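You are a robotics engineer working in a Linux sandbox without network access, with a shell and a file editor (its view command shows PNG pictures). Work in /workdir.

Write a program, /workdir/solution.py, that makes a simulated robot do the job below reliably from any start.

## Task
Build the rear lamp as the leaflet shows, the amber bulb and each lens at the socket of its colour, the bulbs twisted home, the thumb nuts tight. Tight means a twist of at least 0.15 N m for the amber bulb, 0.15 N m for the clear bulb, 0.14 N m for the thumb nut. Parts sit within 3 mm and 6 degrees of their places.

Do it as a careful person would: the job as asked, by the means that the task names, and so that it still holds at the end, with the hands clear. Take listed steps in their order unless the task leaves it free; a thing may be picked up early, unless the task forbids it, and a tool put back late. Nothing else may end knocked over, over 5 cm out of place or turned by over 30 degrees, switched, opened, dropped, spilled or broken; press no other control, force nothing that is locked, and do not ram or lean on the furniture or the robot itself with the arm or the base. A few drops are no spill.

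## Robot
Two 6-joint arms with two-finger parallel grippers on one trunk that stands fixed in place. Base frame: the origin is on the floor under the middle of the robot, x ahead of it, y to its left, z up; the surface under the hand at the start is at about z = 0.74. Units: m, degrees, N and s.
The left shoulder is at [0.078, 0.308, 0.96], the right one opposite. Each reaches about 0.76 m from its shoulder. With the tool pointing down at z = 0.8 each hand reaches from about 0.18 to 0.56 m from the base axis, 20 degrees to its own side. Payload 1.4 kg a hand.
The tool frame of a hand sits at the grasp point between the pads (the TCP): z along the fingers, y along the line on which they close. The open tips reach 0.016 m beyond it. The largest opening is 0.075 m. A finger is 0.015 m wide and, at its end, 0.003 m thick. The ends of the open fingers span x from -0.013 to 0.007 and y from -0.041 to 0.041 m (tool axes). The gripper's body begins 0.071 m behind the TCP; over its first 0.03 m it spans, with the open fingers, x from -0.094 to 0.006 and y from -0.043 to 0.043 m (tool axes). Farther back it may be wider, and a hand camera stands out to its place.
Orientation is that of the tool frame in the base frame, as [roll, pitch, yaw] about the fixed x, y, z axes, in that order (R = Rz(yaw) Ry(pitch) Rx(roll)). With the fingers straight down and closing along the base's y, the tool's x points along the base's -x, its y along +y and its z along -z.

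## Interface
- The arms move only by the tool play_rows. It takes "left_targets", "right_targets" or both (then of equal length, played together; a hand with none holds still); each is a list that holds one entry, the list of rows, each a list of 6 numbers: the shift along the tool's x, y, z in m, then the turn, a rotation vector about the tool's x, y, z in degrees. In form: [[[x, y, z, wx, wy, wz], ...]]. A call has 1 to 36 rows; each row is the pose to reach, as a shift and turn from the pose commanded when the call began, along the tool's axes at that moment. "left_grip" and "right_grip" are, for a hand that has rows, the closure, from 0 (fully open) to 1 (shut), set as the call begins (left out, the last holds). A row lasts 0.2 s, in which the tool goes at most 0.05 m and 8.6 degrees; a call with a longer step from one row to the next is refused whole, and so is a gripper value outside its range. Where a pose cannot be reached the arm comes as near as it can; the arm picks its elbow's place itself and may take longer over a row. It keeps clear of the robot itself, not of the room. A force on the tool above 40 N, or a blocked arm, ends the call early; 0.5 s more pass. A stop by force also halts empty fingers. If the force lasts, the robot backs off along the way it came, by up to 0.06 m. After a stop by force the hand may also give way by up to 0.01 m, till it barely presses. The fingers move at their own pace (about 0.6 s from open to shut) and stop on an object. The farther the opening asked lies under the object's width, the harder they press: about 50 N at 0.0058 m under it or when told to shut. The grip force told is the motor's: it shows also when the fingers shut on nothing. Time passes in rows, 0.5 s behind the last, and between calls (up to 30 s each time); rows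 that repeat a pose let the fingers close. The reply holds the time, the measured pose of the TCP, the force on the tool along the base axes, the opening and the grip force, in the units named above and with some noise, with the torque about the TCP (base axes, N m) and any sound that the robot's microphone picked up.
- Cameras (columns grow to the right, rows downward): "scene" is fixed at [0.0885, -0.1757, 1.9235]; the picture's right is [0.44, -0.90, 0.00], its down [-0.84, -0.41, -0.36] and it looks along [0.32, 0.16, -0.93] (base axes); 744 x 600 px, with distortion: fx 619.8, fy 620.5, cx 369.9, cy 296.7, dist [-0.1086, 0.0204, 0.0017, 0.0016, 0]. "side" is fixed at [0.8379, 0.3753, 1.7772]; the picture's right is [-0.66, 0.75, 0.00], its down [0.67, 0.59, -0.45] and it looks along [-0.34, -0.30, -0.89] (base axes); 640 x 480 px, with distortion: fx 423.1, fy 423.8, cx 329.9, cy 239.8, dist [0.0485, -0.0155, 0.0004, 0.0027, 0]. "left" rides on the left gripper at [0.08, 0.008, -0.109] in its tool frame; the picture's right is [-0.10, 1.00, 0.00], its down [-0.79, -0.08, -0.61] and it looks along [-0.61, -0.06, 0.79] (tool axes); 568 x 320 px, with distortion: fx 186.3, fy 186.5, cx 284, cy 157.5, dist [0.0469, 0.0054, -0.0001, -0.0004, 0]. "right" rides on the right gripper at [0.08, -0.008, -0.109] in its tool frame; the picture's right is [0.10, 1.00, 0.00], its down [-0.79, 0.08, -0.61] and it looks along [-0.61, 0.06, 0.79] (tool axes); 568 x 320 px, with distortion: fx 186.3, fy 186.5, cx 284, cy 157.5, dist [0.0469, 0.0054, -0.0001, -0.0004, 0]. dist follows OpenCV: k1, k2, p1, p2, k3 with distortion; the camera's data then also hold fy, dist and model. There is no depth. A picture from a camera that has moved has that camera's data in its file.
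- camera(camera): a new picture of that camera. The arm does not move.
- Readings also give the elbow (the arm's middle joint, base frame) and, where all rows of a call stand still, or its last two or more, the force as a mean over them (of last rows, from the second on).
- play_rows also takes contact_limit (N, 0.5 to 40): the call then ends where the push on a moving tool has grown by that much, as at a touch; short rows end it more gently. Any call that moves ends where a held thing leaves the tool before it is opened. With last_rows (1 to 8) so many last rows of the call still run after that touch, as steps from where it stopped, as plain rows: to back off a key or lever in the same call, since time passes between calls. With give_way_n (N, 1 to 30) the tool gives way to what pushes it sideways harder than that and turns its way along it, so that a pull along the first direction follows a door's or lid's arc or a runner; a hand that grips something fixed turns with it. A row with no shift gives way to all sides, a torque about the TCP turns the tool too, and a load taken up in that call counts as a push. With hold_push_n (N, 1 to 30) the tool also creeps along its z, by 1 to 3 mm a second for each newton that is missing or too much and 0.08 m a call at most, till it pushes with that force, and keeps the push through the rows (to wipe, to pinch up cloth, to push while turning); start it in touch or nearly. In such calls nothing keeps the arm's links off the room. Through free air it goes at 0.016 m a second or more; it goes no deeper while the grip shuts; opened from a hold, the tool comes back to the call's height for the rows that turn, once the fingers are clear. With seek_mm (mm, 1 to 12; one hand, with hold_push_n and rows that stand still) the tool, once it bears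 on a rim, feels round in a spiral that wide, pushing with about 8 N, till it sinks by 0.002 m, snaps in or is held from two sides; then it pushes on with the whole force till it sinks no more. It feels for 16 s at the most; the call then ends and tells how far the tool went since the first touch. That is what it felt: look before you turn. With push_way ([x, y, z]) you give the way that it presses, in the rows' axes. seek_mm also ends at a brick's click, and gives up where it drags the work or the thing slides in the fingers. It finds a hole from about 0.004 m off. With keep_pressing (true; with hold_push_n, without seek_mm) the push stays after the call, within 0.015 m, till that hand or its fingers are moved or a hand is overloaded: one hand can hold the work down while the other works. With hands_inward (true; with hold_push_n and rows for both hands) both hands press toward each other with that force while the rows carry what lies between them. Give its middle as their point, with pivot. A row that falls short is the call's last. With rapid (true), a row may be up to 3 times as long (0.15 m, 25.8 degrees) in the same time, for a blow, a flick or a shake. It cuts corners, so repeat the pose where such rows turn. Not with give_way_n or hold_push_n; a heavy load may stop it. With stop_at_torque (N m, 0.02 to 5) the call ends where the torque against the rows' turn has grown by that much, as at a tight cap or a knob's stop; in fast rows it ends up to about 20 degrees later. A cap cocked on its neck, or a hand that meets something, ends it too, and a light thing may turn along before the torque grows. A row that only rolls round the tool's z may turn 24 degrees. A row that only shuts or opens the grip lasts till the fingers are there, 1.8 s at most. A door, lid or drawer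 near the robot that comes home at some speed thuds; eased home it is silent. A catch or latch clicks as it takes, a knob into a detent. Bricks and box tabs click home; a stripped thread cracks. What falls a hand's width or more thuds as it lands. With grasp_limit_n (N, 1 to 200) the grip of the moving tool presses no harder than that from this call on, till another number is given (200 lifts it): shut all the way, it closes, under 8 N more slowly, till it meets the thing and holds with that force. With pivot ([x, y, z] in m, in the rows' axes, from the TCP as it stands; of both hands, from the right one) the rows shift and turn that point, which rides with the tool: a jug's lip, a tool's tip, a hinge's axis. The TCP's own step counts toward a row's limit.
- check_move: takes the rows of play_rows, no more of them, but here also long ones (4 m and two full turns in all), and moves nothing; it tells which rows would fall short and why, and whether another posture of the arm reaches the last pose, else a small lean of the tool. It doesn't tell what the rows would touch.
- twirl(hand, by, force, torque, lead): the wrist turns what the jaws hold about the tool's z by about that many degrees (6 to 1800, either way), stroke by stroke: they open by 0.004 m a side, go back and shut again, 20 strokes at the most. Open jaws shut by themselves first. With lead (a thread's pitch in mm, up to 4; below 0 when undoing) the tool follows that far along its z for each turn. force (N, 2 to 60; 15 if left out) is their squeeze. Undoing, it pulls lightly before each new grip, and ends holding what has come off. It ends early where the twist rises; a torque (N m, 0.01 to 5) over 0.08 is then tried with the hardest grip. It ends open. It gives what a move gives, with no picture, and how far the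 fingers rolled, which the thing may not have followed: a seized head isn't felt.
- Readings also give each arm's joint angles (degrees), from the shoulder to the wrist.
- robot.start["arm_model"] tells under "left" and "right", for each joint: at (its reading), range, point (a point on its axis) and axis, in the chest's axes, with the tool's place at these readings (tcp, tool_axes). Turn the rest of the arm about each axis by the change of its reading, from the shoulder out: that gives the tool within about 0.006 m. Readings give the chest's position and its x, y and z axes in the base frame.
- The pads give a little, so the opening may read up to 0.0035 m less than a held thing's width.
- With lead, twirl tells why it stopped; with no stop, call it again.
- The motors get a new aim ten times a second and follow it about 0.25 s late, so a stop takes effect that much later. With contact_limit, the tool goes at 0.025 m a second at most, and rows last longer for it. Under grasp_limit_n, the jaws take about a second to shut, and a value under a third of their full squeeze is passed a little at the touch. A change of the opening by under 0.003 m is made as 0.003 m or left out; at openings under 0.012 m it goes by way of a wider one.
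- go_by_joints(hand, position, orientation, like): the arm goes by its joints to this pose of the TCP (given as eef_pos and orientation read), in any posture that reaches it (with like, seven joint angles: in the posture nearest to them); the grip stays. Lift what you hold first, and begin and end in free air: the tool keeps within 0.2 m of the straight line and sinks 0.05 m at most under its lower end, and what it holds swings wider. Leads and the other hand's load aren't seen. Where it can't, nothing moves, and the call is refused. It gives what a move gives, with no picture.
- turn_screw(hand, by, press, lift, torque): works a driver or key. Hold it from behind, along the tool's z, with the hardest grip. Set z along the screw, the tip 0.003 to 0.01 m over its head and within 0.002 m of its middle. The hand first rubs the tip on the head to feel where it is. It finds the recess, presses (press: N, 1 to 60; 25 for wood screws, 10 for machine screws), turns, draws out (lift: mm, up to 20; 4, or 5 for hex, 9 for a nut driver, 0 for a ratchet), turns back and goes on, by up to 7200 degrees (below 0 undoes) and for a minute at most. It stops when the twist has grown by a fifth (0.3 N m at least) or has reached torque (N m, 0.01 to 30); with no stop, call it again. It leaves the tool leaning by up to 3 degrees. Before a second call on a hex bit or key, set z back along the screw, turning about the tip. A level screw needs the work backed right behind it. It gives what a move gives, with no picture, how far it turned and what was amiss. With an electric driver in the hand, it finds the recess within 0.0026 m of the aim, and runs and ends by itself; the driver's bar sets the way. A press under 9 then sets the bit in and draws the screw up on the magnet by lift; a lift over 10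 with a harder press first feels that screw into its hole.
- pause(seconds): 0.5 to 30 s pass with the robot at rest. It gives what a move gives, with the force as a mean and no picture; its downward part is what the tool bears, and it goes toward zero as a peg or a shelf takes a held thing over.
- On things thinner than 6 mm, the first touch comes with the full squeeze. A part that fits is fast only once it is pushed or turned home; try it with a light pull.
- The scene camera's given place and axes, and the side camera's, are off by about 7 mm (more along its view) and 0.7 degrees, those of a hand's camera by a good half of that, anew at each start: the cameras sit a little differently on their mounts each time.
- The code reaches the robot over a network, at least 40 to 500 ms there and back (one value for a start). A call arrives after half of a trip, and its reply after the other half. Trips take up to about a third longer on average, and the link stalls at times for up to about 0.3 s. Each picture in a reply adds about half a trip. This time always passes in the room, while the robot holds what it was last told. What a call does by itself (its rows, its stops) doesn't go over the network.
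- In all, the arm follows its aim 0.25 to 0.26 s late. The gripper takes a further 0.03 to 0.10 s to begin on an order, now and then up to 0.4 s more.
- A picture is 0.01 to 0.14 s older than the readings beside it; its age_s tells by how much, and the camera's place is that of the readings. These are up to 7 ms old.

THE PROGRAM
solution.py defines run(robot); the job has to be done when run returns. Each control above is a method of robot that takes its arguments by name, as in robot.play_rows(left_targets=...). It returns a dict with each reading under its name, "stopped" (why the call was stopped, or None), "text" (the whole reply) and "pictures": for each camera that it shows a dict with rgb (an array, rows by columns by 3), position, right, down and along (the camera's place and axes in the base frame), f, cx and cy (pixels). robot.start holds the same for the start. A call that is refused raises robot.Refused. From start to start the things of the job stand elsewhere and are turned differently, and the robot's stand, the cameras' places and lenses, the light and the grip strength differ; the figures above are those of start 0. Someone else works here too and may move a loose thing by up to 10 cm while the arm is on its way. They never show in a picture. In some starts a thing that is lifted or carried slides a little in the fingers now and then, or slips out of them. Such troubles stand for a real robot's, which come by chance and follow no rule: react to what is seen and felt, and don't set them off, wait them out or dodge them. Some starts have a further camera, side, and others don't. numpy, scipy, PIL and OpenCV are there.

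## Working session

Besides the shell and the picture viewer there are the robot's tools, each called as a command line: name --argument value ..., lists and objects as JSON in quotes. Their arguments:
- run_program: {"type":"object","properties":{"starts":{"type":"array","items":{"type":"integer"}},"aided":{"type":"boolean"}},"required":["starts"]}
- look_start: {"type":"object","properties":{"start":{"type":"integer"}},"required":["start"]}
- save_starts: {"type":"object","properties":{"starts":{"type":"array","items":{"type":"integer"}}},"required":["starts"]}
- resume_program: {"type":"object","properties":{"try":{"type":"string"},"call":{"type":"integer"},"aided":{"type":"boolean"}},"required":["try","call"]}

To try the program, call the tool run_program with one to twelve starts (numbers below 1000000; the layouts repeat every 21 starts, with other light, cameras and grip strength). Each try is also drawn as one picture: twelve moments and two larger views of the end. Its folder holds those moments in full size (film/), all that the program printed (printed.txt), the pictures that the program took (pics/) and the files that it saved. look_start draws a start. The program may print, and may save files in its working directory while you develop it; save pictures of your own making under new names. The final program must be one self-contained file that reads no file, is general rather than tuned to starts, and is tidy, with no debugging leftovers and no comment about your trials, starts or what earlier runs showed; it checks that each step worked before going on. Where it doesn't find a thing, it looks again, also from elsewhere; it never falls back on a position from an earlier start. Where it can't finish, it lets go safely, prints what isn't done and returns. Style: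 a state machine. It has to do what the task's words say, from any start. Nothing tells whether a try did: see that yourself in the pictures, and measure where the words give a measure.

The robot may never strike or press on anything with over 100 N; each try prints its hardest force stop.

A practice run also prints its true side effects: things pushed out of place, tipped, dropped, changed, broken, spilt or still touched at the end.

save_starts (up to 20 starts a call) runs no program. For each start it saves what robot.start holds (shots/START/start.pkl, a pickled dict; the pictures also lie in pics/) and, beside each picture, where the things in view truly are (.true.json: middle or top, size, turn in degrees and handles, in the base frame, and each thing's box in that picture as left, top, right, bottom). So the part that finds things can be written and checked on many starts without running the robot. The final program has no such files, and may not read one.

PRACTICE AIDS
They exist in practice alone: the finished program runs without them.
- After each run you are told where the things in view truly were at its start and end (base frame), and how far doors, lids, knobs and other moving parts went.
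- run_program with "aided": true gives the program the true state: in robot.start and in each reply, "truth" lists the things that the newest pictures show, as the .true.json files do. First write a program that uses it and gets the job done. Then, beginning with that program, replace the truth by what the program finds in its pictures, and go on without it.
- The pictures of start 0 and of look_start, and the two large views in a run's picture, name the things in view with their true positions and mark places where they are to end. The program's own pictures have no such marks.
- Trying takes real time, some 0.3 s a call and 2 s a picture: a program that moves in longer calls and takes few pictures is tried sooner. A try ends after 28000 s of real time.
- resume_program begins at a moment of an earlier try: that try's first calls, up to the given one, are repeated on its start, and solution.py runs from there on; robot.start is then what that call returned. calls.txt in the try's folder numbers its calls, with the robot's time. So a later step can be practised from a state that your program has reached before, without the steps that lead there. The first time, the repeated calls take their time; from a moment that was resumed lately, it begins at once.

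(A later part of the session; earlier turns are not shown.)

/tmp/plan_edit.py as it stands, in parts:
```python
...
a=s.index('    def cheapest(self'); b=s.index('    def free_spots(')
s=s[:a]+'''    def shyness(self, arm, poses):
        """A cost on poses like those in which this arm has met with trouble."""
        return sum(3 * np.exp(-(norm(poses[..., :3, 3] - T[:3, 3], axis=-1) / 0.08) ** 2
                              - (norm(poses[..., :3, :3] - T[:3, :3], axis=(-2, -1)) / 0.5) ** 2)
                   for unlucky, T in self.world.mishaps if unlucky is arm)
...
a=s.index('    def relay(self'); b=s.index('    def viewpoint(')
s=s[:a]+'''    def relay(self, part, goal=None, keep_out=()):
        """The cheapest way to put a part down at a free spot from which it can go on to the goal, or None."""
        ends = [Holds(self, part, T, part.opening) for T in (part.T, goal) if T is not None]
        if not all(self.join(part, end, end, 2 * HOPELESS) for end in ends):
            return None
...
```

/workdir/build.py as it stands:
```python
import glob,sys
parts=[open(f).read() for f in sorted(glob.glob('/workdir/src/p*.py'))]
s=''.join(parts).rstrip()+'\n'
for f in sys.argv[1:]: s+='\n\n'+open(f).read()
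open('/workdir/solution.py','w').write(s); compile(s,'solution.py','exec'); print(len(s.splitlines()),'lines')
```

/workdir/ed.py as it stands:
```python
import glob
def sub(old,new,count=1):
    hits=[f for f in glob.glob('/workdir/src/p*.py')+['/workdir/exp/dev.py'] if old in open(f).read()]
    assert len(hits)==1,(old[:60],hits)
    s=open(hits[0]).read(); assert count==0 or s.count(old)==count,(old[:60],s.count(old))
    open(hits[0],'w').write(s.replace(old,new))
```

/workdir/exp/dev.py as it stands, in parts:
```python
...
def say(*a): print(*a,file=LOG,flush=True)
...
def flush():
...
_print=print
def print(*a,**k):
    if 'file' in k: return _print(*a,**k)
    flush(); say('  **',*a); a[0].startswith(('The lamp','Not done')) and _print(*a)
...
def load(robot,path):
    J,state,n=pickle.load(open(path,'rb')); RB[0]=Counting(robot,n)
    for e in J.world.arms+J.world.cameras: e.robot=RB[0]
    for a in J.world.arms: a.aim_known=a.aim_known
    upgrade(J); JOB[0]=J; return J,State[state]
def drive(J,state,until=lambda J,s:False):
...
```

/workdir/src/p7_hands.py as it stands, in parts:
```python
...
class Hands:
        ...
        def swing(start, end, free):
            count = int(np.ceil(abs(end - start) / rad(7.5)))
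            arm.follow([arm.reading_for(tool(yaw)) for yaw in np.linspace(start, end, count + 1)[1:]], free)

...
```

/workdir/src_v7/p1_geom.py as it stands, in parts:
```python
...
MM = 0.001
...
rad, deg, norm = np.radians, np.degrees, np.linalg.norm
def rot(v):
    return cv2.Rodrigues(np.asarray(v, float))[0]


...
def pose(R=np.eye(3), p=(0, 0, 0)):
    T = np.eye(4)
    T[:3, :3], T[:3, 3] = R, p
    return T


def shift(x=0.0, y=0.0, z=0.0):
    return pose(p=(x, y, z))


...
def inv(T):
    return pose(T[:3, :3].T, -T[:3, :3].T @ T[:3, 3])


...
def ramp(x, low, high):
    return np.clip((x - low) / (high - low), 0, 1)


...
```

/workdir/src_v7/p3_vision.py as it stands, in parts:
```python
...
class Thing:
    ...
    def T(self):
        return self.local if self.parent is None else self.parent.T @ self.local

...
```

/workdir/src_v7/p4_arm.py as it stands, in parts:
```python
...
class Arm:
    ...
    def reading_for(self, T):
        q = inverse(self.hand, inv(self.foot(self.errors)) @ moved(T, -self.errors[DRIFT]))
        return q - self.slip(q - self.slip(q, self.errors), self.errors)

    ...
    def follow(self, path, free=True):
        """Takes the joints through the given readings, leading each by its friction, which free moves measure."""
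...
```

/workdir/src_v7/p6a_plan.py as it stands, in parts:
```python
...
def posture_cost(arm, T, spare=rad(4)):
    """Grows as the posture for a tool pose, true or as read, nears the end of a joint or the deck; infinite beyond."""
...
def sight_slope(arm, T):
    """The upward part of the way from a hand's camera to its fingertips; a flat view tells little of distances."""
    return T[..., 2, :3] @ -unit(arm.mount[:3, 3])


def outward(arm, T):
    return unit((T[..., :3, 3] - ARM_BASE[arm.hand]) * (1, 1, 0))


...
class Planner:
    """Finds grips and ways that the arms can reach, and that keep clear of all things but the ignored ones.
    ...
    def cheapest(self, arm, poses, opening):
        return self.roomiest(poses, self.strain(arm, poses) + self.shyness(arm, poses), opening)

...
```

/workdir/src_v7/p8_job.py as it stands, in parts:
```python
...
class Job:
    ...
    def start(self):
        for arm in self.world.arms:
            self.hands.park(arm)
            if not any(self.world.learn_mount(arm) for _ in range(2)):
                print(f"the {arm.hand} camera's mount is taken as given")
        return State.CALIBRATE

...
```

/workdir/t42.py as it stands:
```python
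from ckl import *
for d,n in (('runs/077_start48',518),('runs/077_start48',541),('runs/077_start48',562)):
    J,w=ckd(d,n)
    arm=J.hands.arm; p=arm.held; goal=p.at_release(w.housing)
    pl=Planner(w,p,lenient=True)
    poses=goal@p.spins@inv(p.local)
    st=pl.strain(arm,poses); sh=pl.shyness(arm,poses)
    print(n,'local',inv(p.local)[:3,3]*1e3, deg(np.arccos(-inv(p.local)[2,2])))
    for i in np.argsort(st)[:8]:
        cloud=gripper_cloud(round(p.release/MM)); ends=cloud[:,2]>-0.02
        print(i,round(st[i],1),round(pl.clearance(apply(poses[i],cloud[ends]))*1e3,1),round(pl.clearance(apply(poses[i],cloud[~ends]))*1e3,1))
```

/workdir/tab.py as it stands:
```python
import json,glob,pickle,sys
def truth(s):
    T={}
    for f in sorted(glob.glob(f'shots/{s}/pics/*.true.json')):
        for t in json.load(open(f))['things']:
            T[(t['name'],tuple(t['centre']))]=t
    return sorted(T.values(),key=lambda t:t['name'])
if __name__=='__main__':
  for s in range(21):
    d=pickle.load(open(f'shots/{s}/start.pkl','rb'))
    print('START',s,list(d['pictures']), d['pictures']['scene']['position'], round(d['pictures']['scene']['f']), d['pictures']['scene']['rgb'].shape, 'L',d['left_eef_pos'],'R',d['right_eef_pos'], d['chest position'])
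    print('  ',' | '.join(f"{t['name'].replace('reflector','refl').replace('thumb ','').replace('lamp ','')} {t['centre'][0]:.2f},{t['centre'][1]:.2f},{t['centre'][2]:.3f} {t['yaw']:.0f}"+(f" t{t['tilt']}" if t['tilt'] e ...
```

```bash
cd /workdir; awk '$1>=226 && $1<=250' runs/077_start48/trace.txt | cut -c1-170; echo; awk '$1>=330 && $1<=342' runs/077_start48/trace.txt | cut -c1-170; cat src/p4_arm.py
```

```text
227 r swing turn_home tcp [460.4  -3.8  54.5] inH [ 2.5 -1.2 54.1] lag  w 38.2 0.1 [ 6.   6.3 -2.4] 0.06
228 r shut turn_home tcp [461.3  -3.6  53.7] inH [ 2.1 -0.4 53.3] lag  w 23.8 46.6 [1.4 1.1 0.2] -0.06
229 r shut turn_home tcp [461.2  -3.7  53.9] inH [ 2.2 -0.5 53.6] lag  w 23.8 46.6 [-1.5  0.   0.3] 0.02
230 r swing turn_home tcp [460.1  -4.2  54. ] inH [ 3.  -1.5 53.6] lag  w 23.8 46.0 [ 4.1  4.4 -2.8] 0.07
231 r swing turn_home tcp [459.   -3.2  53.9] inH [ 2.2 -2.7 53.6] lag  w 23.7 46.1 [ 5.4  4.  -3.3] 0.02
232 r swing turn_home tcp [458.1  -3.3  53.8] inH [ 2.6 -3.6 53.5] lag  w 23.7 46.9 [ 2.   0.4 -4.3] 0.11
233 r swing turn_home tcp [457.   -3.2  53.3] inH [ 2.7 -4.7 52.9] lag  w 23.7 46.4 [-2.9 -4.3  0.6] 0.15
234 r swing turn_home tcp [454.7  -2.   53.5] inH [ 2.  -7.1 53.2] lag  w 23.7 46.6 [-5.9 -5.1  0.1] 0.22
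235 r swing turn_home tcp [455.2  -2.   53.8] inH [ 1.9 -6.7 53.4] lag  w 23.7 46.2 [-1.1 -0.2 -3.6] 0.14
236 r swing turn_home tcp [454.5  -2.1  54.1] inH [ 2.1 -7.3 53.7] lag  w 23.7 46.7 [-2.2 -2.3 -2.9] 0.1
237 r swing turn_home tcp [457.8   0.3  52.9] inH [-1.  -4.7 52.5] lag  w 23.7 46.4 [-6.  -3.7  0. ] 0.21
238 r swing turn_home tcp [457.8  -0.8  53. ] inH [ 0.1 -4.4 52.6] lag  w 23.7 46.6 [-0.2 -0.4 -2.3] 0.22
239 r swing turn_home tcp [456.9  -1.5  53.7] inH [ 1.  -5.1 53.4] lag  w 23.7 46.2 [ 0.2  0.4 -5.1] 0.09
240 r swing turn_home tcp [456.2   4.6  53.1] inH [-4.8 -7.2 52.8] lag  w 23.7 46.8 [-7.3 -5.3  0.6] 0.23
241 r swing turn_home tcp [456.8   3.8  53.6] inH [-4.1 -6.4 53.3] lag  w 23.7 46.7 [-2.3  0.  -1.5] 0.08
242 r swing turn_home tcp [457.8   3.8  52.3] inH [-4.4 -5.4 52. ] lag  w 23.7 46.7 [-7.4 -5.4 -0.2] 0.3
243 r open turn_home tcp [457.5   3.2  53.1] inH [-3.7 -5.6 52.7] lag  w 37.7 0.1 [-2.9 -2.1 -1. ] -0.03
244 r swing turn_home tcp [462.3  -2.8  59.7] inH [ 1.2  0.4 59.4] lag  w 37.7 0.1 [-5.8 -2.2  0.5] -0.01
245 r swing turn_home tcp [460.4  -3.2  55.9] inH [ 2.  -1.4 55.5] lag  w 37.7 0.0 [ 5.6  3.9 -1.8] 0.03
246 r shut turn_home tcp [459.8  -3.6  55. ] inH [ 2.4 -1.9 54.6] lag  w 24.2 48.5 [-1.9 -0.6  0.2] -0.03
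247 r shut turn_home tcp [459.8  -3.6  55. ] inH [ 2.4 -1.9 54.6] lag  w 24.2 48.7 [-0.9  1.4  0.7] -0.01
248 r swing turn_home tcp [459.8  -4.4  55.9] inH [ 3.3 -1.7 55.5] lag  w 24.2 49.0 [ 6.   5.1 -1.1] 0.37
249 r open turn_home tcp [459.9  -4.   55.3] inH [ 2.8 -1.7 55. ] lag  w 38.2 0.0 [-3.3 -1.3  0.4] -0.04
250 r glide rise tcp [459.4  -4.3 100.9] inH [  3.2  -2.3 100.6] lag  w 38.2 0.0 [ 0.9 -0.4 -2.1] -0.03

331 r swing turn_home tcp [385.  -11.6  57.4] inH [75.2  1.6 57.1] lag  w 39.0 0.0 [-3.4 -3.8  0.1] -0.02
332 r shut turn_home tcp [385.9 -10.6  58.3] inH [74.1  0.7 58.1] lag  w 24.1 47.5 [ 1.  -0.2  0.5] -0.04
333 r shut turn_home tcp [386.2 -10.3  58.1] inH [73.8  0.4 57.9] lag  w 24.1 47.2 [1.6 1.3 1.3] 0.0
334 r swing turn_home tcp [385.1 -10.7  57.8] inH [74.9  0.7 57.6] lag  w 24.1 47.6 [-5.6 -3.8 -0.1] 0.03
335 r swing turn_home tcp [385.1 -10.6  57.5] inH [74.9  0.6 57.3] lag  w 24.1 47.9 [-6.2 -4.7  0.3] 0.06
336 r swing turn_home tcp [386.2  -9.   58.1] inH [73.5 -0.8 57.9] lag  w 24.1 47.7 [5.1 3.7 0. ] 0.06
337 r swing turn_home tcp [385.9  -9.   57.2] inH [73.9 -0.9 56.9] lag  w 24.1 47.5 [ 4.1  4.6 -0.6] 0.16
338 r swing turn_home tcp [385.4  -8.4  57.4] inH [74.3 -1.6 57.1] lag  w 24.1 48.1 [ 5.2  4.2 -1.3] 0.21
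339 r swing turn_home tcp [385.6  -8.4  57.1] inH [74.1 -1.5 56.9] lag  w 24.1 47.8 [5.2 3.6 0.1] 0.19
340 r swing turn_home tcp [385.3  -8.2  57. ] inH [74.3 -1.7 56.8] lag  w 24.1 47.6 [ 7.2  4.8 -1.7] 0.47
341 r open turn_home tcp [385.4  -7.8  57. ] inH [74.2 -2.1 56.8] lag  w 38.1 0.1 [-0.6 -0.4  0.6] -0.05
342 r glide rise tcp [385.3  -8.1 102.6] inH [ 74.3  -1.9 102.4] lag  w 38.1 0.0 [ 0.7  0.2 -1.6] -0.01
# ---------------------------------------------------------------- an arm

# The errors of an arm: zeros and gains of its joints, their sag, its foot, its camera's mount, and a rest that drifts.
ZERO, GAIN, SAG, FOOT, MOUNT, DRIFT = (slice(*ends) for ends in itertools.pairwise((0, 6, 12, 15, 21, 27, 33)))
DRIFT_VARIANCE = np.diag(spread(0.6, 0.6, 0.1, 0.1))
MID_POSTURE = rad([0, 35, 95, 50, 0, 0])
BACKLASH = rad([0.12, 0.08, 0.04, 0.03, 0.06, 0.08])
PARTING_SPEED = rad(6)
ROWS, ROW_TIME = 36, 0.2


class Trouble(Exception):
    """Something is not as expected; the robot has to step back and look again."""


def overhang(q):
    """How far the hand stands out from the shoulder, the elbow and the wrist."""
    links = np.sin(np.cumsum(q[..., 1:4], -1) - (0, ELBOW_BEND, 0)) * (UPPER_ARM, FOREARM, 0.2)
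    return np.cumsum(links[..., ::-1], -1)[..., ::-1]


def eased(length, step):
    """Fractions of a way that start and end gently and advance by step at most."""
    n = 1
    while True:
        pace = np.minimum(np.minimum(np.arange(1, n + 1), np.arange(n, 0, -1)) / 3, 1)
        if pace.sum() * step >= length:
            return np.cumsum(pace) / pace.sum()
        n += 1


class Arm:
    """Joint readings q, the true tool pose T that they stand for, and moves that allow for the joints' friction."""

    def __init__(self, robot, hand, belief):
        self.robot, self.hand, self.belief = robot, hand, belief
        self.errors, self.play_taken = np.zeros(DRIFT.stop), np.zeros(6)
        self.q, self.held, self.held_width = None, None, 0.0
        self.read(robot.start)
        self.aim, self.aim_known = self.q.copy(), False
        self.mount = inv(forward(hand, self.q)[0]) @ View(robot.start["pictures"][hand]).told
        self.drag_scale = np.ones((2, 6))
        self.seen_at = self.q.copy()
        belief.reset(self, self.prior())

    def prior(self):
        sigma = np.r_[rad([1, 1, 1, 4, 4, 4]), [0.006] * 6, rad([0.8] * 3), [7 * MM] * 3, rad([0.3, 0.3, 0.01]),
                      [3 * MM] * 3, rad([0.4] * 3), np.sqrt(DRIFT_VARIANCE)]
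        # The wrong zeros turn the hand, but leave its tip near its place.
        mix, T = np.eye(len(sigma)), forward(self.hand, MID_POSTURE)[0]
        for j, dq in enumerate(np.eye(6) * 1e-5):
            mix[FOOT, j][:3] = -gap(T, forward(self.hand, MID_POSTURE + dq)[0])[:3] / 1e-5
        return mix @ np.diag(sigma ** 2) @ mix.T

    # The model of the arm

    def slip(self, q, errors):
        """True joint angles less their readings."""
        d = errors[ZERO] + errors[GAIN] * (q - MID_POSTURE)
        d[..., 1:4] += errors[SAG] * (overhang(q) - overhang(MID_POSTURE))
        return d

    def foot(self, errors):
        home = pose(p=ARM_BASE[self.hand])
        return moved(home, errors[FOOT]) @ inv(home)

    def tool(self, errors):
        q = self.q - self.play_taken + self.slip(self.q, errors)
        return moved(self.foot(errors) @ forward(self.hand, q)[0], errors[DRIFT])

    def tool_at(self, q):
        true = forward(self.hand, q + self.slip(q, self.errors))[0]
        return moved(self.foot(self.errors) @ true, self.errors[DRIFT])

    def camera(self, errors):
        return self.tool(errors) @ moved(self.mount, errors[MOUNT])

    def reading_for(self, T):
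        q = inverse(self.hand, inv(self.foot(self.errors)) @ moved(T, -self.errors[DRIFT]))
        return q - self.slip(q - self.slip(q, self.errors), self.errors)

    def jacobian(self, model):
        T = model(self.errors)
        return np.array([gap(T, model(self.errors + d)) for d in np.eye(len(self.errors)) * 1e-6]).T / 1e-6

    def blocks(self):
        return [(self, self.jacobian(self.tool))]

    def nudge(self, d):
        self.errors = self.errors + d
        self.T = self.tool(self.errors)

    # Readings

    def read(self, reply):
        hand = self.hand
        turn = Rotation.from_euler("xyz", reply[f"{hand}_orientation"], degrees=True).as_matrix()
        j, flip = reply[f"{hand}_joint angles"], -SIDE[hand]
        told = rad([flip * j[0], j[1], j[3], j[4], flip * (j[5] - 90), flip * j[6]])
        self.set_joints(self.refined(told, pose(turn, reply[f"{hand}_eef_pos"]), rad(0.4)))
        self.width, self.squeeze = reply[f"{hand}_grip_width"], reply[f"{hand}_gripper_force"]
        self.force, self.moment = np.array(reply[f"{hand}_contact_force"]), np.array(reply[f"{hand}_moment"])

    def refined(self, q, T, most):
        """The joint angles for a pose as read, unless they are far from the rougher angles q."""
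        fine = inverse(self.hand, T)
        return fine if np.abs(fine - q).max() < most else q

    def set_joints(self, q):
        if self.q is not None:
            self.play_taken = np.clip(self.play_taken + q - self.q, -BACKLASH, BACKLASH)
        self.q = q
        self.T = self.tool(self.errors)

    def picture(self):
        for _ in range(3):
            view = View(self.robot.camera(camera=self.hand)["pictures"][self.hand])
            told = view.told @ inv(self.mount)
            if norm(gap(forward(self.hand, self.q)[0], told)[:3]) < 2.5 * MM:
                self.set_joints(self.refined(self.q, told, rad(1)))
                break
            self.read(self.robot.pause(seconds=1))
        keep = np.ones(len(self.errors))
        keep[DRIFT] = np.exp(-norm((self.q - self.seen_at) * (1, 1, 1, 0.5, 0.5, 0.3)) / rad(40))
        self.belief.fade(self, keep, np.r_[np.zeros(DRIFT.start), DRIFT_VARIANCE])
        self.nudge(self.errors * (keep - 1))
        self.seen_at = self.q.copy()
        view.T = self.camera(self.errors)
        return view

    def bulk(self):
        """Sets of points that each span one piece of the arm."""
        joints, around = forward(self.hand, self.q)[1], box((-55, 55), (-55, 55), (-55, 55))
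        return ([np.vstack([a + around, b + around]) for a, b in itertools.pairwise(joints)]
                + [apply(self.T, box((-125, 15), (-85, 85), (-190, 40))),
                   apply(self.T, box((0, 110), (-30, 30), (-140, -90)))])

    # Moves

    def drag(self, q, way):
        """How far the aim must lead joints that turn the given way."""
        load = np.abs(overhang(q))
        size = rad([0.3, 0.3 + 2.6 * load[0], 0.4 + 1.3 * load[1], 0.7, 0.65, 0.6])
        return way * size * np.where(way > 0, *self.drag_scale)

    def play(self, aims, grip=None, **options):
        """Plays rows of joint aims."""
        self.resync()
        aims = np.clip(aims, JOINT_LOW - rad(2), JOINT_HIGH + rad(2))
        poses = [forward(self.hand, self.aim)[0]]
        for q in aims:
            d = gap(poses[-1], forward(self.hand, q)[0])
            n = int(max(norm(d[:3]) / 0.048, norm(d[3:]) / rad(8.3))) + 1
            poses += [moved(poses[-1], d * k / n) for k in range(1, n + 1)]
        if grip is not None:
            options[f"{self.hand}_grip"] = float(np.clip(1 - grip / OPENING, 0, 1))
        for first in range(0, len(poses) - 1, ROWS):
            steps = [inv(poses[first]) @ T for T in poses[first + 1:first + 1 + ROWS]]
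            rows = [[*map(float, D[:3, 3]), *map(float, deg(rotvec(D[:3, :3])))] for D in steps]
            reply = self.robot.play_rows(**{f"{self.hand}_targets": [rows]}, **options)
            self.read(reply)
            if reply["stopped"] or "out of reach" in reply["text"]:
                self.aim_known = False
            if reply["stopped"]:
                raise Trouble(f"the {self.hand} arm stopped: {reply['stopped']}")
            if self.held and self.width < self.held_width / 2:
                raise Trouble(f"the {self.held.name} slipped out")
        self.aim = aims[-1]

    def resync(self):
        """Makes the aim known again, after a call that changed it by itself."""
        if not self.aim_known:
            T = forward(self.hand, self.q)[0]
            angles = Rotation.from_matrix(T[:3, :3]).as_euler("xyz", degrees=True)
            self.aim, self.aim_known = self.q.copy(), True
            self.read(self.robot.go_by_joints(hand=self.hand, position=T[:3, 3].tolist(), orientation=angles.tolist()))

    def paced(self, path):
        """Adds rows where the true joints part quickly from their readings, which they do only at a slow pace."""
        if np.isnan(path).any():
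            raise Trouble(f"the {self.hand} arm cannot reach that far")
        path = np.vstack([self.q, path])
        apart = np.nan_to_num(inverse(self.hand, np.array([self.tool_at(q) for q in path])) - path)
        counts = np.abs(np.diff(apart, axis=0)).max(1) // (PARTING_SPEED * ROW_TIME) + 1
        return [a + (b - a) * (k + 1) / n for a, b, n in zip(path, path[1:], counts) for k in range(int(n))]

    def follow(self, path, free=True):
        """Takes the joints through the given readings, leading each by its friction, which free moves measure."""
        self.resync()
        aims, at, way = [], self.q.copy(), np.zeros(6)
        for q in self.paced(path):
            turning = np.abs(q - at) > rad(0.08) + BACKLASH
            way = np.where(turning, np.sign(q - at), way)
            at = np.where(turning, q, at)
            aims.append(np.where(way == 0, self.aim, q + self.drag(q, way)))
        self.play(aims)
        if free and self.aim_known:
            size = (self.aim - self.q) / self.drag(self.q, np.where(way == 0, 1, way))
            for j in np.nonzero(way)[0]:
                self.drag_scale[int(way[j] < 0), j] *= 1 + 0.3 * np.clip(size[j] - 1, -0.5, 0.5)

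    def travel(self, stops, speed):
        """Goes through joint space by way of the readings stops."""
        path = []
        for start, goal in itertools.pairwise([self.q, *stops]):
            samples = [forward(self.hand, start + t * (goal - start))[0] for t in np.linspace(0, 1, 13)]
            steps = np.array([gap(A, B) for A, B in itertools.pairwise(samples)])
            length = 12 * np.maximum(norm(steps[:, :3], axis=1), 0.3 * norm(steps[:, 3:], axis=1)).max()
            path += [start + t * (goal - start) for t in eased(length, speed * ROW_TIME)]
        self.follow(path)

    def glide(self, T, speed=0.06, free=True):
        """Takes the tool along a straight line to the true pose T."""
        d = gap(self.T, T)
        length = max(norm(d[:3]), 0.2 * norm(d[3:]))
        self.follow([self.reading_for(moved(self.T, t * d)) for t in eased(length, speed * ROW_TIME)], free)

    def settle(self, T, across, up=np.inf):
        """Comes down to T again and again in the same way, each time allowing for what it missed by before."""
        allowance = np.zeros(3)
        for gain in (0, 0.5, 0.4, 0.3, 0.3):
            miss = gap(T, self.T)[:3]
            if norm(miss[:2]) < across and abs(miss[2]) < up:
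                break
            allowance -= gain * np.clip(miss, -5 * MM, 5 * MM)
            goal, above = (self.reading_for(shift(*allowance + UP * z) @ T) for z in (0, 8 * MM))
            if np.isnan([goal, above]).any():
                break
            way = np.where(goal > above, 1, -1)
            run_up = np.maximum(np.abs(goal - above), rad([0.5, 0, 0.5, 0.8, 0.8, 0.8])) * way
            lead = self.drag(goal, way)
            self.play([goal - run_up - lead] * 3 + [goal + lead - t * run_up for t in (1, 0.7, 0.4, 0.15, 0)])

    def sink(self, height):
        """Goes on straight down to a height, with the leads that the joints have."""
        way = [shift(z=t * (height - self.T[2, 3])) @ self.T for t in eased(abs(height - self.T[2, 3]), 5 * MM)]
        path = self.reading_for(np.array(way)) - self.reading_for(self.T) + self.q
        self.play(np.array(self.paced(path)) + self.aim - self.q)

    def open(self, width):
        self.held = None
        for _ in range(3):
            self.play([self.q], grip=width)
            if abs(self.width - width) < 4 * MM:
                break

    def shut(self, force):
        for _ in range(4):
            before = self.width
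            self.play([self.q], grip=0, grasp_limit_n=force)
            if self.squeeze > 0.3 * force and abs(self.width - before) < 0.7 * MM:
                break


class FixedCamera:
    """A camera in the room, whose true place is a little off its given one."""

    def __init__(self, robot, name, belief):
        self.robot, self.name, self.errors = robot, name, np.zeros(6)
        self.told = View(robot.start["pictures"][name]).told
        belief.reset(self, spread(7, 10, 0.7, 0.7))

    def camera(self, errors):
        return moved(self.told, errors)

    def jacobian(self, model):
        return np.eye(6)

    def nudge(self, d):
        self.errors = self.errors + d

    def picture(self):
        view = View(self.robot.camera(camera=self.name)["pictures"][self.name])
        view.T = self.camera(self.errors)
        return view
```

```bash
cd /workdir; cat > e_2.py <<'EOF'
from ed import sub
sub('''    farther = T.copy()
    farther[..., :3, 3] += 0.015 * outward(arm, T)
    return 7 * ramp(sight_slope(arm, T), -0.42, -0.12) + 5 * np.isinf(posture_cost(arm, farther, 0))
''','''    cost = 7 * ramp(sight_slope(arm, T), -0.42, -0.12)
    for spare, weight in ((0.015, 3.5), (0.03, 1.5)):
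        farther = T.copy()
        farther[..., :3, 3] += spare * outward(arm, T)
        cost = cost + weight * np.isinf(posture_cost(arm, farther, 0))
    return cost
''')
sub('''        """The spin in which the held part can best be brought to a pose; unless lenient, only with ease."""
        arm, part = self.arm, self.arm.held
        planner = Planner(self.world, part, lenient=lenient)
        cost, i = planner.cheapest(arm, goal @ part.spins @ inv(part.local), part.release)
        return part.spins[i] if cost < (np.inf if lenient else 4) else None
''','''        """The spin in which the held part can be brought to a pose with ease; if lenient, at all, if need be atilt."""
        arm, part = self.arm, self.arm.held
        planner, tool = Planner(self.world, part, lenient=lenient), inv(part.local)
        for lean in rad([0, 2, -2, 4, -4] if lenient else [0]):
            spins = part.spins @ pose(rot(tool[:3, 1] * lean))
            cost, i = planner.cheapest(arm, goal @ spins @ tool, part.release)
            if cost < (np.inf if lenient else 4):
                return spins[i]
        return None
''')
sub('''        def swing(start, end, free):
            count = int(np.ceil(abs(end - start) / rad(7.5)))
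            arm.follow([arm.reading_for(tool(yaw)) for yaw in np.linspace(start, end, count + 1)[1:]], free)
''','''        def swing(start, end, free):
            """While it holds the part, the hand bears down a little, which keeps the housing from turning along."""
            yaws = np.linspace(start, end, int(np.ceil(abs(end - start) / rad(7.5))) + 1)[1:]
            arm.follow([arm.reading_for(shift(z=0 if free else -2 * MM) @ tool(yaw)) for yaw in yaws], free)
''')
sub('''        except (Trouble, self.world.arms[0].robot.Refused) as trouble:
            print(f"{state.name.lower()}: {trouble}")
''','''        except Exception as trouble:
            print(f"{state.name.lower()}: {trouble}")
''')
sub('''            except (Trouble, self.world.arms[0].robot.Refused) as trouble:
''','''            except Exception as trouble:
''')
sub('''    flush(); say('  **',*a); a[0]''','''    e=sys.exc_info()[1]
    if e is not None and not isinstance(e,Trouble): say('  ** BUG',traceback.format_exc()); _print('BUG',repr(e)[:200])
    flush(); say('  **',*a); a[0]''')
EOF
python3 e_2.py; cat > exp/y.py <<'EOF'
def run(robot):
    import json
    t=robot.start['time_s']
    for d,n in (('070_start20',119),('074_start41',127),('077_start35',184)):
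        pass
    J,state=load(robot,CK)
    drive(J,state,lambda J,s:all(r.status==4 for r in J.world.reflectors) or J.setbacks>5)
CK='/workdir/runs/070_start20/ck_119.pkl'
EOF
python3 build.py exp/dev.py exp/y.py; python3 t42.py | head -0
```

```text
2878 lines
Exception ignored on flushing sys.stdout:
BrokenPipeError: [Errno 32] Broken pipe
```

resume_program --try "runs/070_start20" --call 119 --aided true

```text
start 20: the program ran to its end; ended at 432 s after 64 calls; force stops 0; side effects: none; picture: runs/078_start20/film.png
truly, at the start (base frame, m): lamp housing middle [0.472, -0.044, 0.764], turned -88.0 degrees; reflector bowl middle [0.715, 0.013, 0.756], turned -91.0 degrees; amber lens middle [0.527, -0.492, 0.759], turned 176.0 degrees; reflector bowl middle [0.586, 0.097, 0.756], turned 7.0 degrees; red lens middle [0.581, -0.182, 0.759], turned 3.0 degrees; reflector bowl middle [0.63, -0.066, 0.756], turned -108.0 degrees; clear lens middle [0.516, -0.37, 0.759], turned -9.0 degrees; blue seal middle [0.679, 0.323, 0.758], turned -92.0 degrees; chrome bezel middle [0.686, -0.306, 0.76], turned -85.0 degrees; amber bulb middle [0.427, 0.236, 0.751], turned 82.0 degrees; clear bulb middle [0.41, 0.149, 0.751], turned -180.0 degrees; clear bulb middle [0.513, 0.424, 0.751], turned -131.0 degrees; thumb nut middle [0.503, -0.287, 0.747], turned -81.0 degrees; thumb nut middle [0.447, -0.339, 0.747], turned 154.0 degrees; bulb block middle [0.483, 0.276, 0.748], turned -90.0 degrees; reflector block middle [0.578, 0.306, 0.747], turned -90.0 degrees
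truly, at the end (base frame, m): lamp housing middle [0.472, -0.044, 0.764], turned -88.0 degrees; reflector bowl middle [0.468, -0.117, 0.764], turned -158.0 degrees; amber lens middle [0.527, -0.492, 0.759], turned 176.0 degrees; reflector bowl middle [0.463, 0.03, 0.764], turned -10.0 degrees; red lens middle [0.581, -0.182, 0.759], turned 3.0 degrees; reflector bowl middle [0.466, -0.044, 0.764], turned -112.0 degrees; clear lens middle [0.516, -0.37, 0.759], turned -9.0 degrees; blue seal middle [0.679, 0.323, 0.758], turned -92.0 degrees; chrome bezel middle [0.686, -0.306, 0.76], turned -85.0 degrees; amber bulb middle [0.427, 0.236, 0.751], turned 82.0 degrees; clear bulb middle [0.41, 0.149, 0.751], turned -180.0 degrees; clear bulb middle [0.513, 0.424, 0.751], turned -131.0 degrees; thumb nut middle [0.503, -0.287, 0.747], turned -81.0 degrees; thumb nut middle [0.447, -0.339, 0.747], turned 154.0 degrees; bezel rest middle [0.686, -0.306, 0.748], turned -85.0 degrees; bulb block middle [0.483, 0.276, 0.748], turned -90.0 degrees
setbacks 4
```

```bash
cd /workdir; cut -c1-200 runs/078_start20/log.txt; cut -c1-150 runs/078_start20/trace.txt | head -30
```

```text
RECOVER reflector @119 t0
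SURVEY reflector @121 t277
INSPECT housing @121 t277
  L125 housing 0.95/430e[-2,2,0]
INSPECT reflector @125 t292
  L127 refl 0.58~0.60/158e[-3,5,0]
HAUL reflector @127 t296
FETCH reflector @127 t296
  pick reflector [712.1  17.8 755.7] left cost 17.9 lean 62 pitch 62 -> [582. -74. 740.]
  L134 bezel 0.75/167e[1,3,0] | refl 0.59~0.65/170e[-3,5,0]
  L136 bezel 0.75/171e[1,3,0] | refl 0.68~0.36/118e[-3,4,0]
  settled [-1.8  0.5 -1.3] 0
  shut 51.1 51.8 z36
  L141 refl 0.57~0.55/67e[-4,6,1]t1/1
  L143 housing? 0.53/170e[-2,2,0] | bezel? 0.65/86e[1,3,0] | red lens? 0.66/76e[0,3,0] | refl 0.53~0.63/63e[-2,6,0]t1/1
  release reflector off [0.  0.  0.1] tilt 0.2 F [-7.7  3.5  1.7]
  L147 housing? 0.45/191e[-3,5,0] | bezel 0.76/92e[0,7,-1] | red lens? 0.53/59e[-1,6,0] | refl 0.57~0.40/197e[-1,5,1]
FETCH reflector @147 t347
  pick reflector [584.3 -73.4 756.9] right cost 2.7 lean 25 pitch 25 -> [ 466.1 -112.7  751.5]
  L153 bezel 0.94/179e[1,6,-1] | red lens? 0.70/134e[-1,5,0] | refl 0.79~0.78/231e[-1,5,1]
  L155 bezel 0.96/159e[1,6,-1] | red lens? 0.64/166e[-1,5,0] | refl 0.68~0.68/219e[-2,5,1]
  settled [-0.3  0.5  1.3] 2
  shut 51.9 52.1 z41
  L162 refl 0.68/159e[-3,6,2]t1/1
FIT reflector @162 t390
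  L164 bezel? 0.64/196e[1,6,-1] | red lens 0.96/87e[-1,5,0] | nut 0.88/74e[0,5,0] | housing 0.86/482e[-3,5,0] | refl 0.65/160e[-3,5,1]
  unsure [1.  0.8] z 0.4 major 10 sight 14 -0.63 tool y 103
  L166 bezel 0.77/191e[1,6,-1] | red lens 0.93/58e[-1,6,1] | nut 0.82/80e[0,5,0] | housing 0.83/503e[-3,5,0] | refl 0.67/159e[-4,4,1]
  settled [0.7 0.1 1.1] 5
  release reflector off [ 0.7 -0.   1.7] tilt 0.2 F [ 0.2 -0.1  4.2]
CHECK reflector @178 t426
  seated 0.78 d1.2 [-0.5 -0.2  0.7] t1
  astray 0.80 d2.4 [-0.4 -1.   2. ] t0
  L183 red lens 0.88/57e[-1,5,1] | nut 1.00/68e[0,5,0] | housing 0.87/415e[-2,5,0] | refl 0.78~0.80/238e[-2,4,1]
END CHOOSE calls 183 t 431.8 real 84 cpu 24 setbacks 4
120 l open recover tcp [436.  -20.1  82.8] inH [-23.7 -26.2  82.2] lag  w 75.0 0.1 [ 1.4 -1.4  1.1] -0.01
121 l glide rise tcp [435.  -20.1 130.2] inH [-23.8 -27.3 129.6] lag  w 75.0 0.0 [-0.5  0.  -3. ] 0.06
123 r travel go tcp [ 279.1 -183.9  261.1] inH [ 132.2 -191.4  260. ] lag  w 75.0 0.0 [-2.8 -2.3 -1.9] 0.03
124 r travel go tcp [432.2 -62.2 152.7] inH [ 18.1 -32.2 152.1] lag  w 75.0 0.0 [-5.3 -3.8 -0.5] 0.06
126 r travel go tcp [663.9  -4.9  68.9] inH [-26.6 202.6  69. ] lag  w 75.0 0.2 [-9.1 -3.6  1.3] 0.0
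129 l travel go tcp [287.3 188.1 252.7] inH [-238.6 -164.3  251.8] lag  w 75.0 0.1 [4.1 0.4 1.2] -0.04
130 l open go tcp [287.6 187.9 252.7] inH [-238.4 -163.9  251.8] lag  w 68.0 0.0 [ 0.4 -0.9  0.3] 0.03
131 l travel go tcp [700.3  23.3  83.4] inH [-52.9 240.3  83.7] lag  w 68.0 0.1 [-9.6  4.9  1.2] -0.02
133 l picture picture tcp [701.7  22.4  84.8] inH [-51.9 241.6  85. ] lag  w 68.0 0.1 [-9.1  5.1  1.3] -0.07
135 l glide pick_up tcp [702.   21.2  62.4] inH [-50.9 241.8  62.6] lag  w 68.0 0.0 [-2.1  0.9  2. ] 0.05
137 l glide pick_up tcp [700.6  21.3  36.6] inH [-51.  240.5  36.8] lag  w 68.0 0.0 [-8.6  5.   3. ] 0.0
138 l shut pick_up tcp [700.5  21.3  36.1] inH [-51.  240.4  36.4] lag  w 51.1 52.4 [-5.8  3.4  1. ] 0.0
139 l shut pick_up tcp [700.   21.5  36.4] inH [-51.3 239.9  36.6] lag  w 51.1 51.8 [0.1 0.1 0.2] 0.03
140 l glide rise tcp [698.7  21.7  77.1] inH [-46.7 250.1  40.4] lag  w 51.1 52.0 [-1.2  0.9 -2.7] -0.03
142 l travel go tcp [579.6 -61.   70.2] inH [ 34.6 117.8  32.2] lag  w 51.1 52.0 [ 5.9 -3.2 -3.1] 0.0
144 l glide set_down tcp [580.5 -61.   38.8] inH [ 35.3 119.1  -0.1] lag  w 51.1 52.1 [-7.7  3.5  1.7] -0.01
145 l open let_go tcp [581.4 -61.4  39.6] inH [ 25.4 117.2  39.5] lag  w 68.0 0.1 [-1.6  0.2  0.8] -0.01
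146 l glide rise tcp [580.1 -61.2  84.3] inH [ 25.1 115.8  84.1] lag  w 68.0 0.0 [-0.8  0.6 -2.7] -0.01
150 r travel go tcp [ 291.2 -198.3  260. ] inH [ 150.4 -179.8  259. ] lag  w 75.0 0.0 [-0.8 -1.7  0.2] -0.01
151 r open go tcp [ 291.2 -198.3  260.1] inH [ 150.4 -179.9  259.1] lag  w 68.0 0.1 [-0.1  0.3 -0.1] -0.02
152 r travel go tcp [577.8 -78.3  91.6] inH [ 45.5 113.2  91.5] lag  w 68.0 0.1 [-6.7 -3.6 -0.1] 0.05
154 r glide pick_up tcp [578.4 -75.3  61.4] inH [ 41.8 113.7  61.3] lag  w 68.0 0.1 [-1.3 -1.1  2.6] 0.07
156 r glide pick_up tcp [580.4 -74.1  43.7] inH [ 40.7 115.9  43.6] lag  w 68.0 0.1 [0.3 0.5 1.9] 0.02
157 r settle pick_up tcp [576.3 -74.9  38.5] inH [ 41.3 111.7  38.4] lag  w 68.0 0.1 [-0.2 -0.6  1.2] 0.06
158 r settle pick_up tcp [578.2 -73.7  40.7] inH [ 40.1 113.7  40.6] lag  w 68.0 0.0 [-2.3 -1.7  1.6] 0.05
159 r shut pick_up tcp [578.6 -73.5  40.8] inH [ 40.  114.1  40.7] lag  w 51.9 52.3 [3.  0.4 1.1] 0.0
160 r shut pick_up tcp [579.  -73.8  41.5] inH [ 40.3 114.4  41.4] lag  w 51.9 52.1 [ 0.2 -0.5 -0.2] -0.01
161 r glide rise tcp [579.  -73.6  86.4] inH [ 39.2 119.   45.5] lag  w 51.9 51.8 [-0.5 -1.5 -3.6] 0.01
163 r travel go tcp [ 463.2 -115.5  113.3] inH [75.3  1.  73. ] lag  w 51.9 52.0 [ 5.3  1.6 -0.5] 0.06
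165 r glide fit tcp [ 462.1 -113.4   81.5] inH [73.1  0.8 40.9] lag  w 51.9 52.2 [ 0.8 -1.2  2.7] 0.07
```

```bash
cd /workdir; cat > t43.py <<'EOF'
import tab,numpy as np,collections
D=collections.defaultdict(list)
for s in range(21):
    for u in tab.truth(s):
        c=np.array(u['centre']); d=min(np.hypot(c[0]-0.06,c[1]-y) for y in (0.3,-0.3))
        D[u['name'].replace('amber ','').replace('clear ','').replace('red ','')].append((round(d*1e3),s,round(c[0]*1e3),round(c[1]*1e3)))
for k,v in D.items(): print(k,len(v),sorted(v)[::-1][:7])
EOF
python3 t43.py 2>&1 | tail -14 | cut -c1-260
```

```text
bulb 63 [(561, 19, 603, 161), (522, 17, 538, 90), (489, 11, 533, 177), (470, 20, 513, 424), (469, 4, 426, 7), (467, 14, 435, 21), (451, 9, 487, 445)]
lens 63 [(579, 7, 626, -423), (562, 4, 542, -589), (539, 19, 548, -528), (534, 20, 581, -182), (534, 2, 536, -542), (532, 4, 562, -475), (531, 2, 582, -202)]
blue seal 21 [(712, 5, 771, 267), (679, 1, 738, 273), (670, 2, 730, 322), (657, 7, 707, 415), (656, 19, 712, 371), (653, 11, 698, 437), (651, 9, 710, 340)]
bulb block 21 [(441, 4, 483, 176), (439, 2, 498, 272), (435, 1, 495, 290), (434, 16, 491, 253), (430, 11, 483, 376), (430, 7, 483, 376), (424, 20, 483, 276)]
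chrome bezel 21 [(677, 4, 711, -487), (674, 9, 730, -377), (652, 12, 706, -386), (647, 16, 701, -388), (641, 19, 696, -381), (638, 1, 691, -392), (637, 7, 688, -196)]
lamp housing 21 [(700, 19, 692, 0), (651, 16, 639, -3), (639, 6, 631, -13), (619, 1, 604, -5), (601, 9, 581, 1), (590, 2, 592, -46), (589, 14, 575, -14)]
reflector block 19 [(536, 19, 594, 347), (530, 1, 590, 307), (520, 11, 578, 346), (518, 20, 578, 306), (518, 16, 578, 306), (518, 12, 578, 306), (518, 9, 578, 306)]
reflector bowl 63 [(715, 20, 715, 13), (702, 14, 701, -15), (700, 12, 701, 19), (687, 9, 725, 129), (679, 2, 710, 105), (654, 15, 661, 42), (654, 1, 686, 490)]
thumb nut 42 [(510, 16, 547, -149), (501, 12, 561, -312), (499, 11, 546, -185), (486, 1, 536, -200), (451, 5, 506, -365), (443, 20, 503, -287), (441, 19, 481, -169)]
spark plug carton 1 [(597, 18, 463, -741)]
```

```bash
cd /workdir; python3 build.py exp/dev.py; rm -rf src_v8; cp -r src src_v8
```

```text
2868 lines
```

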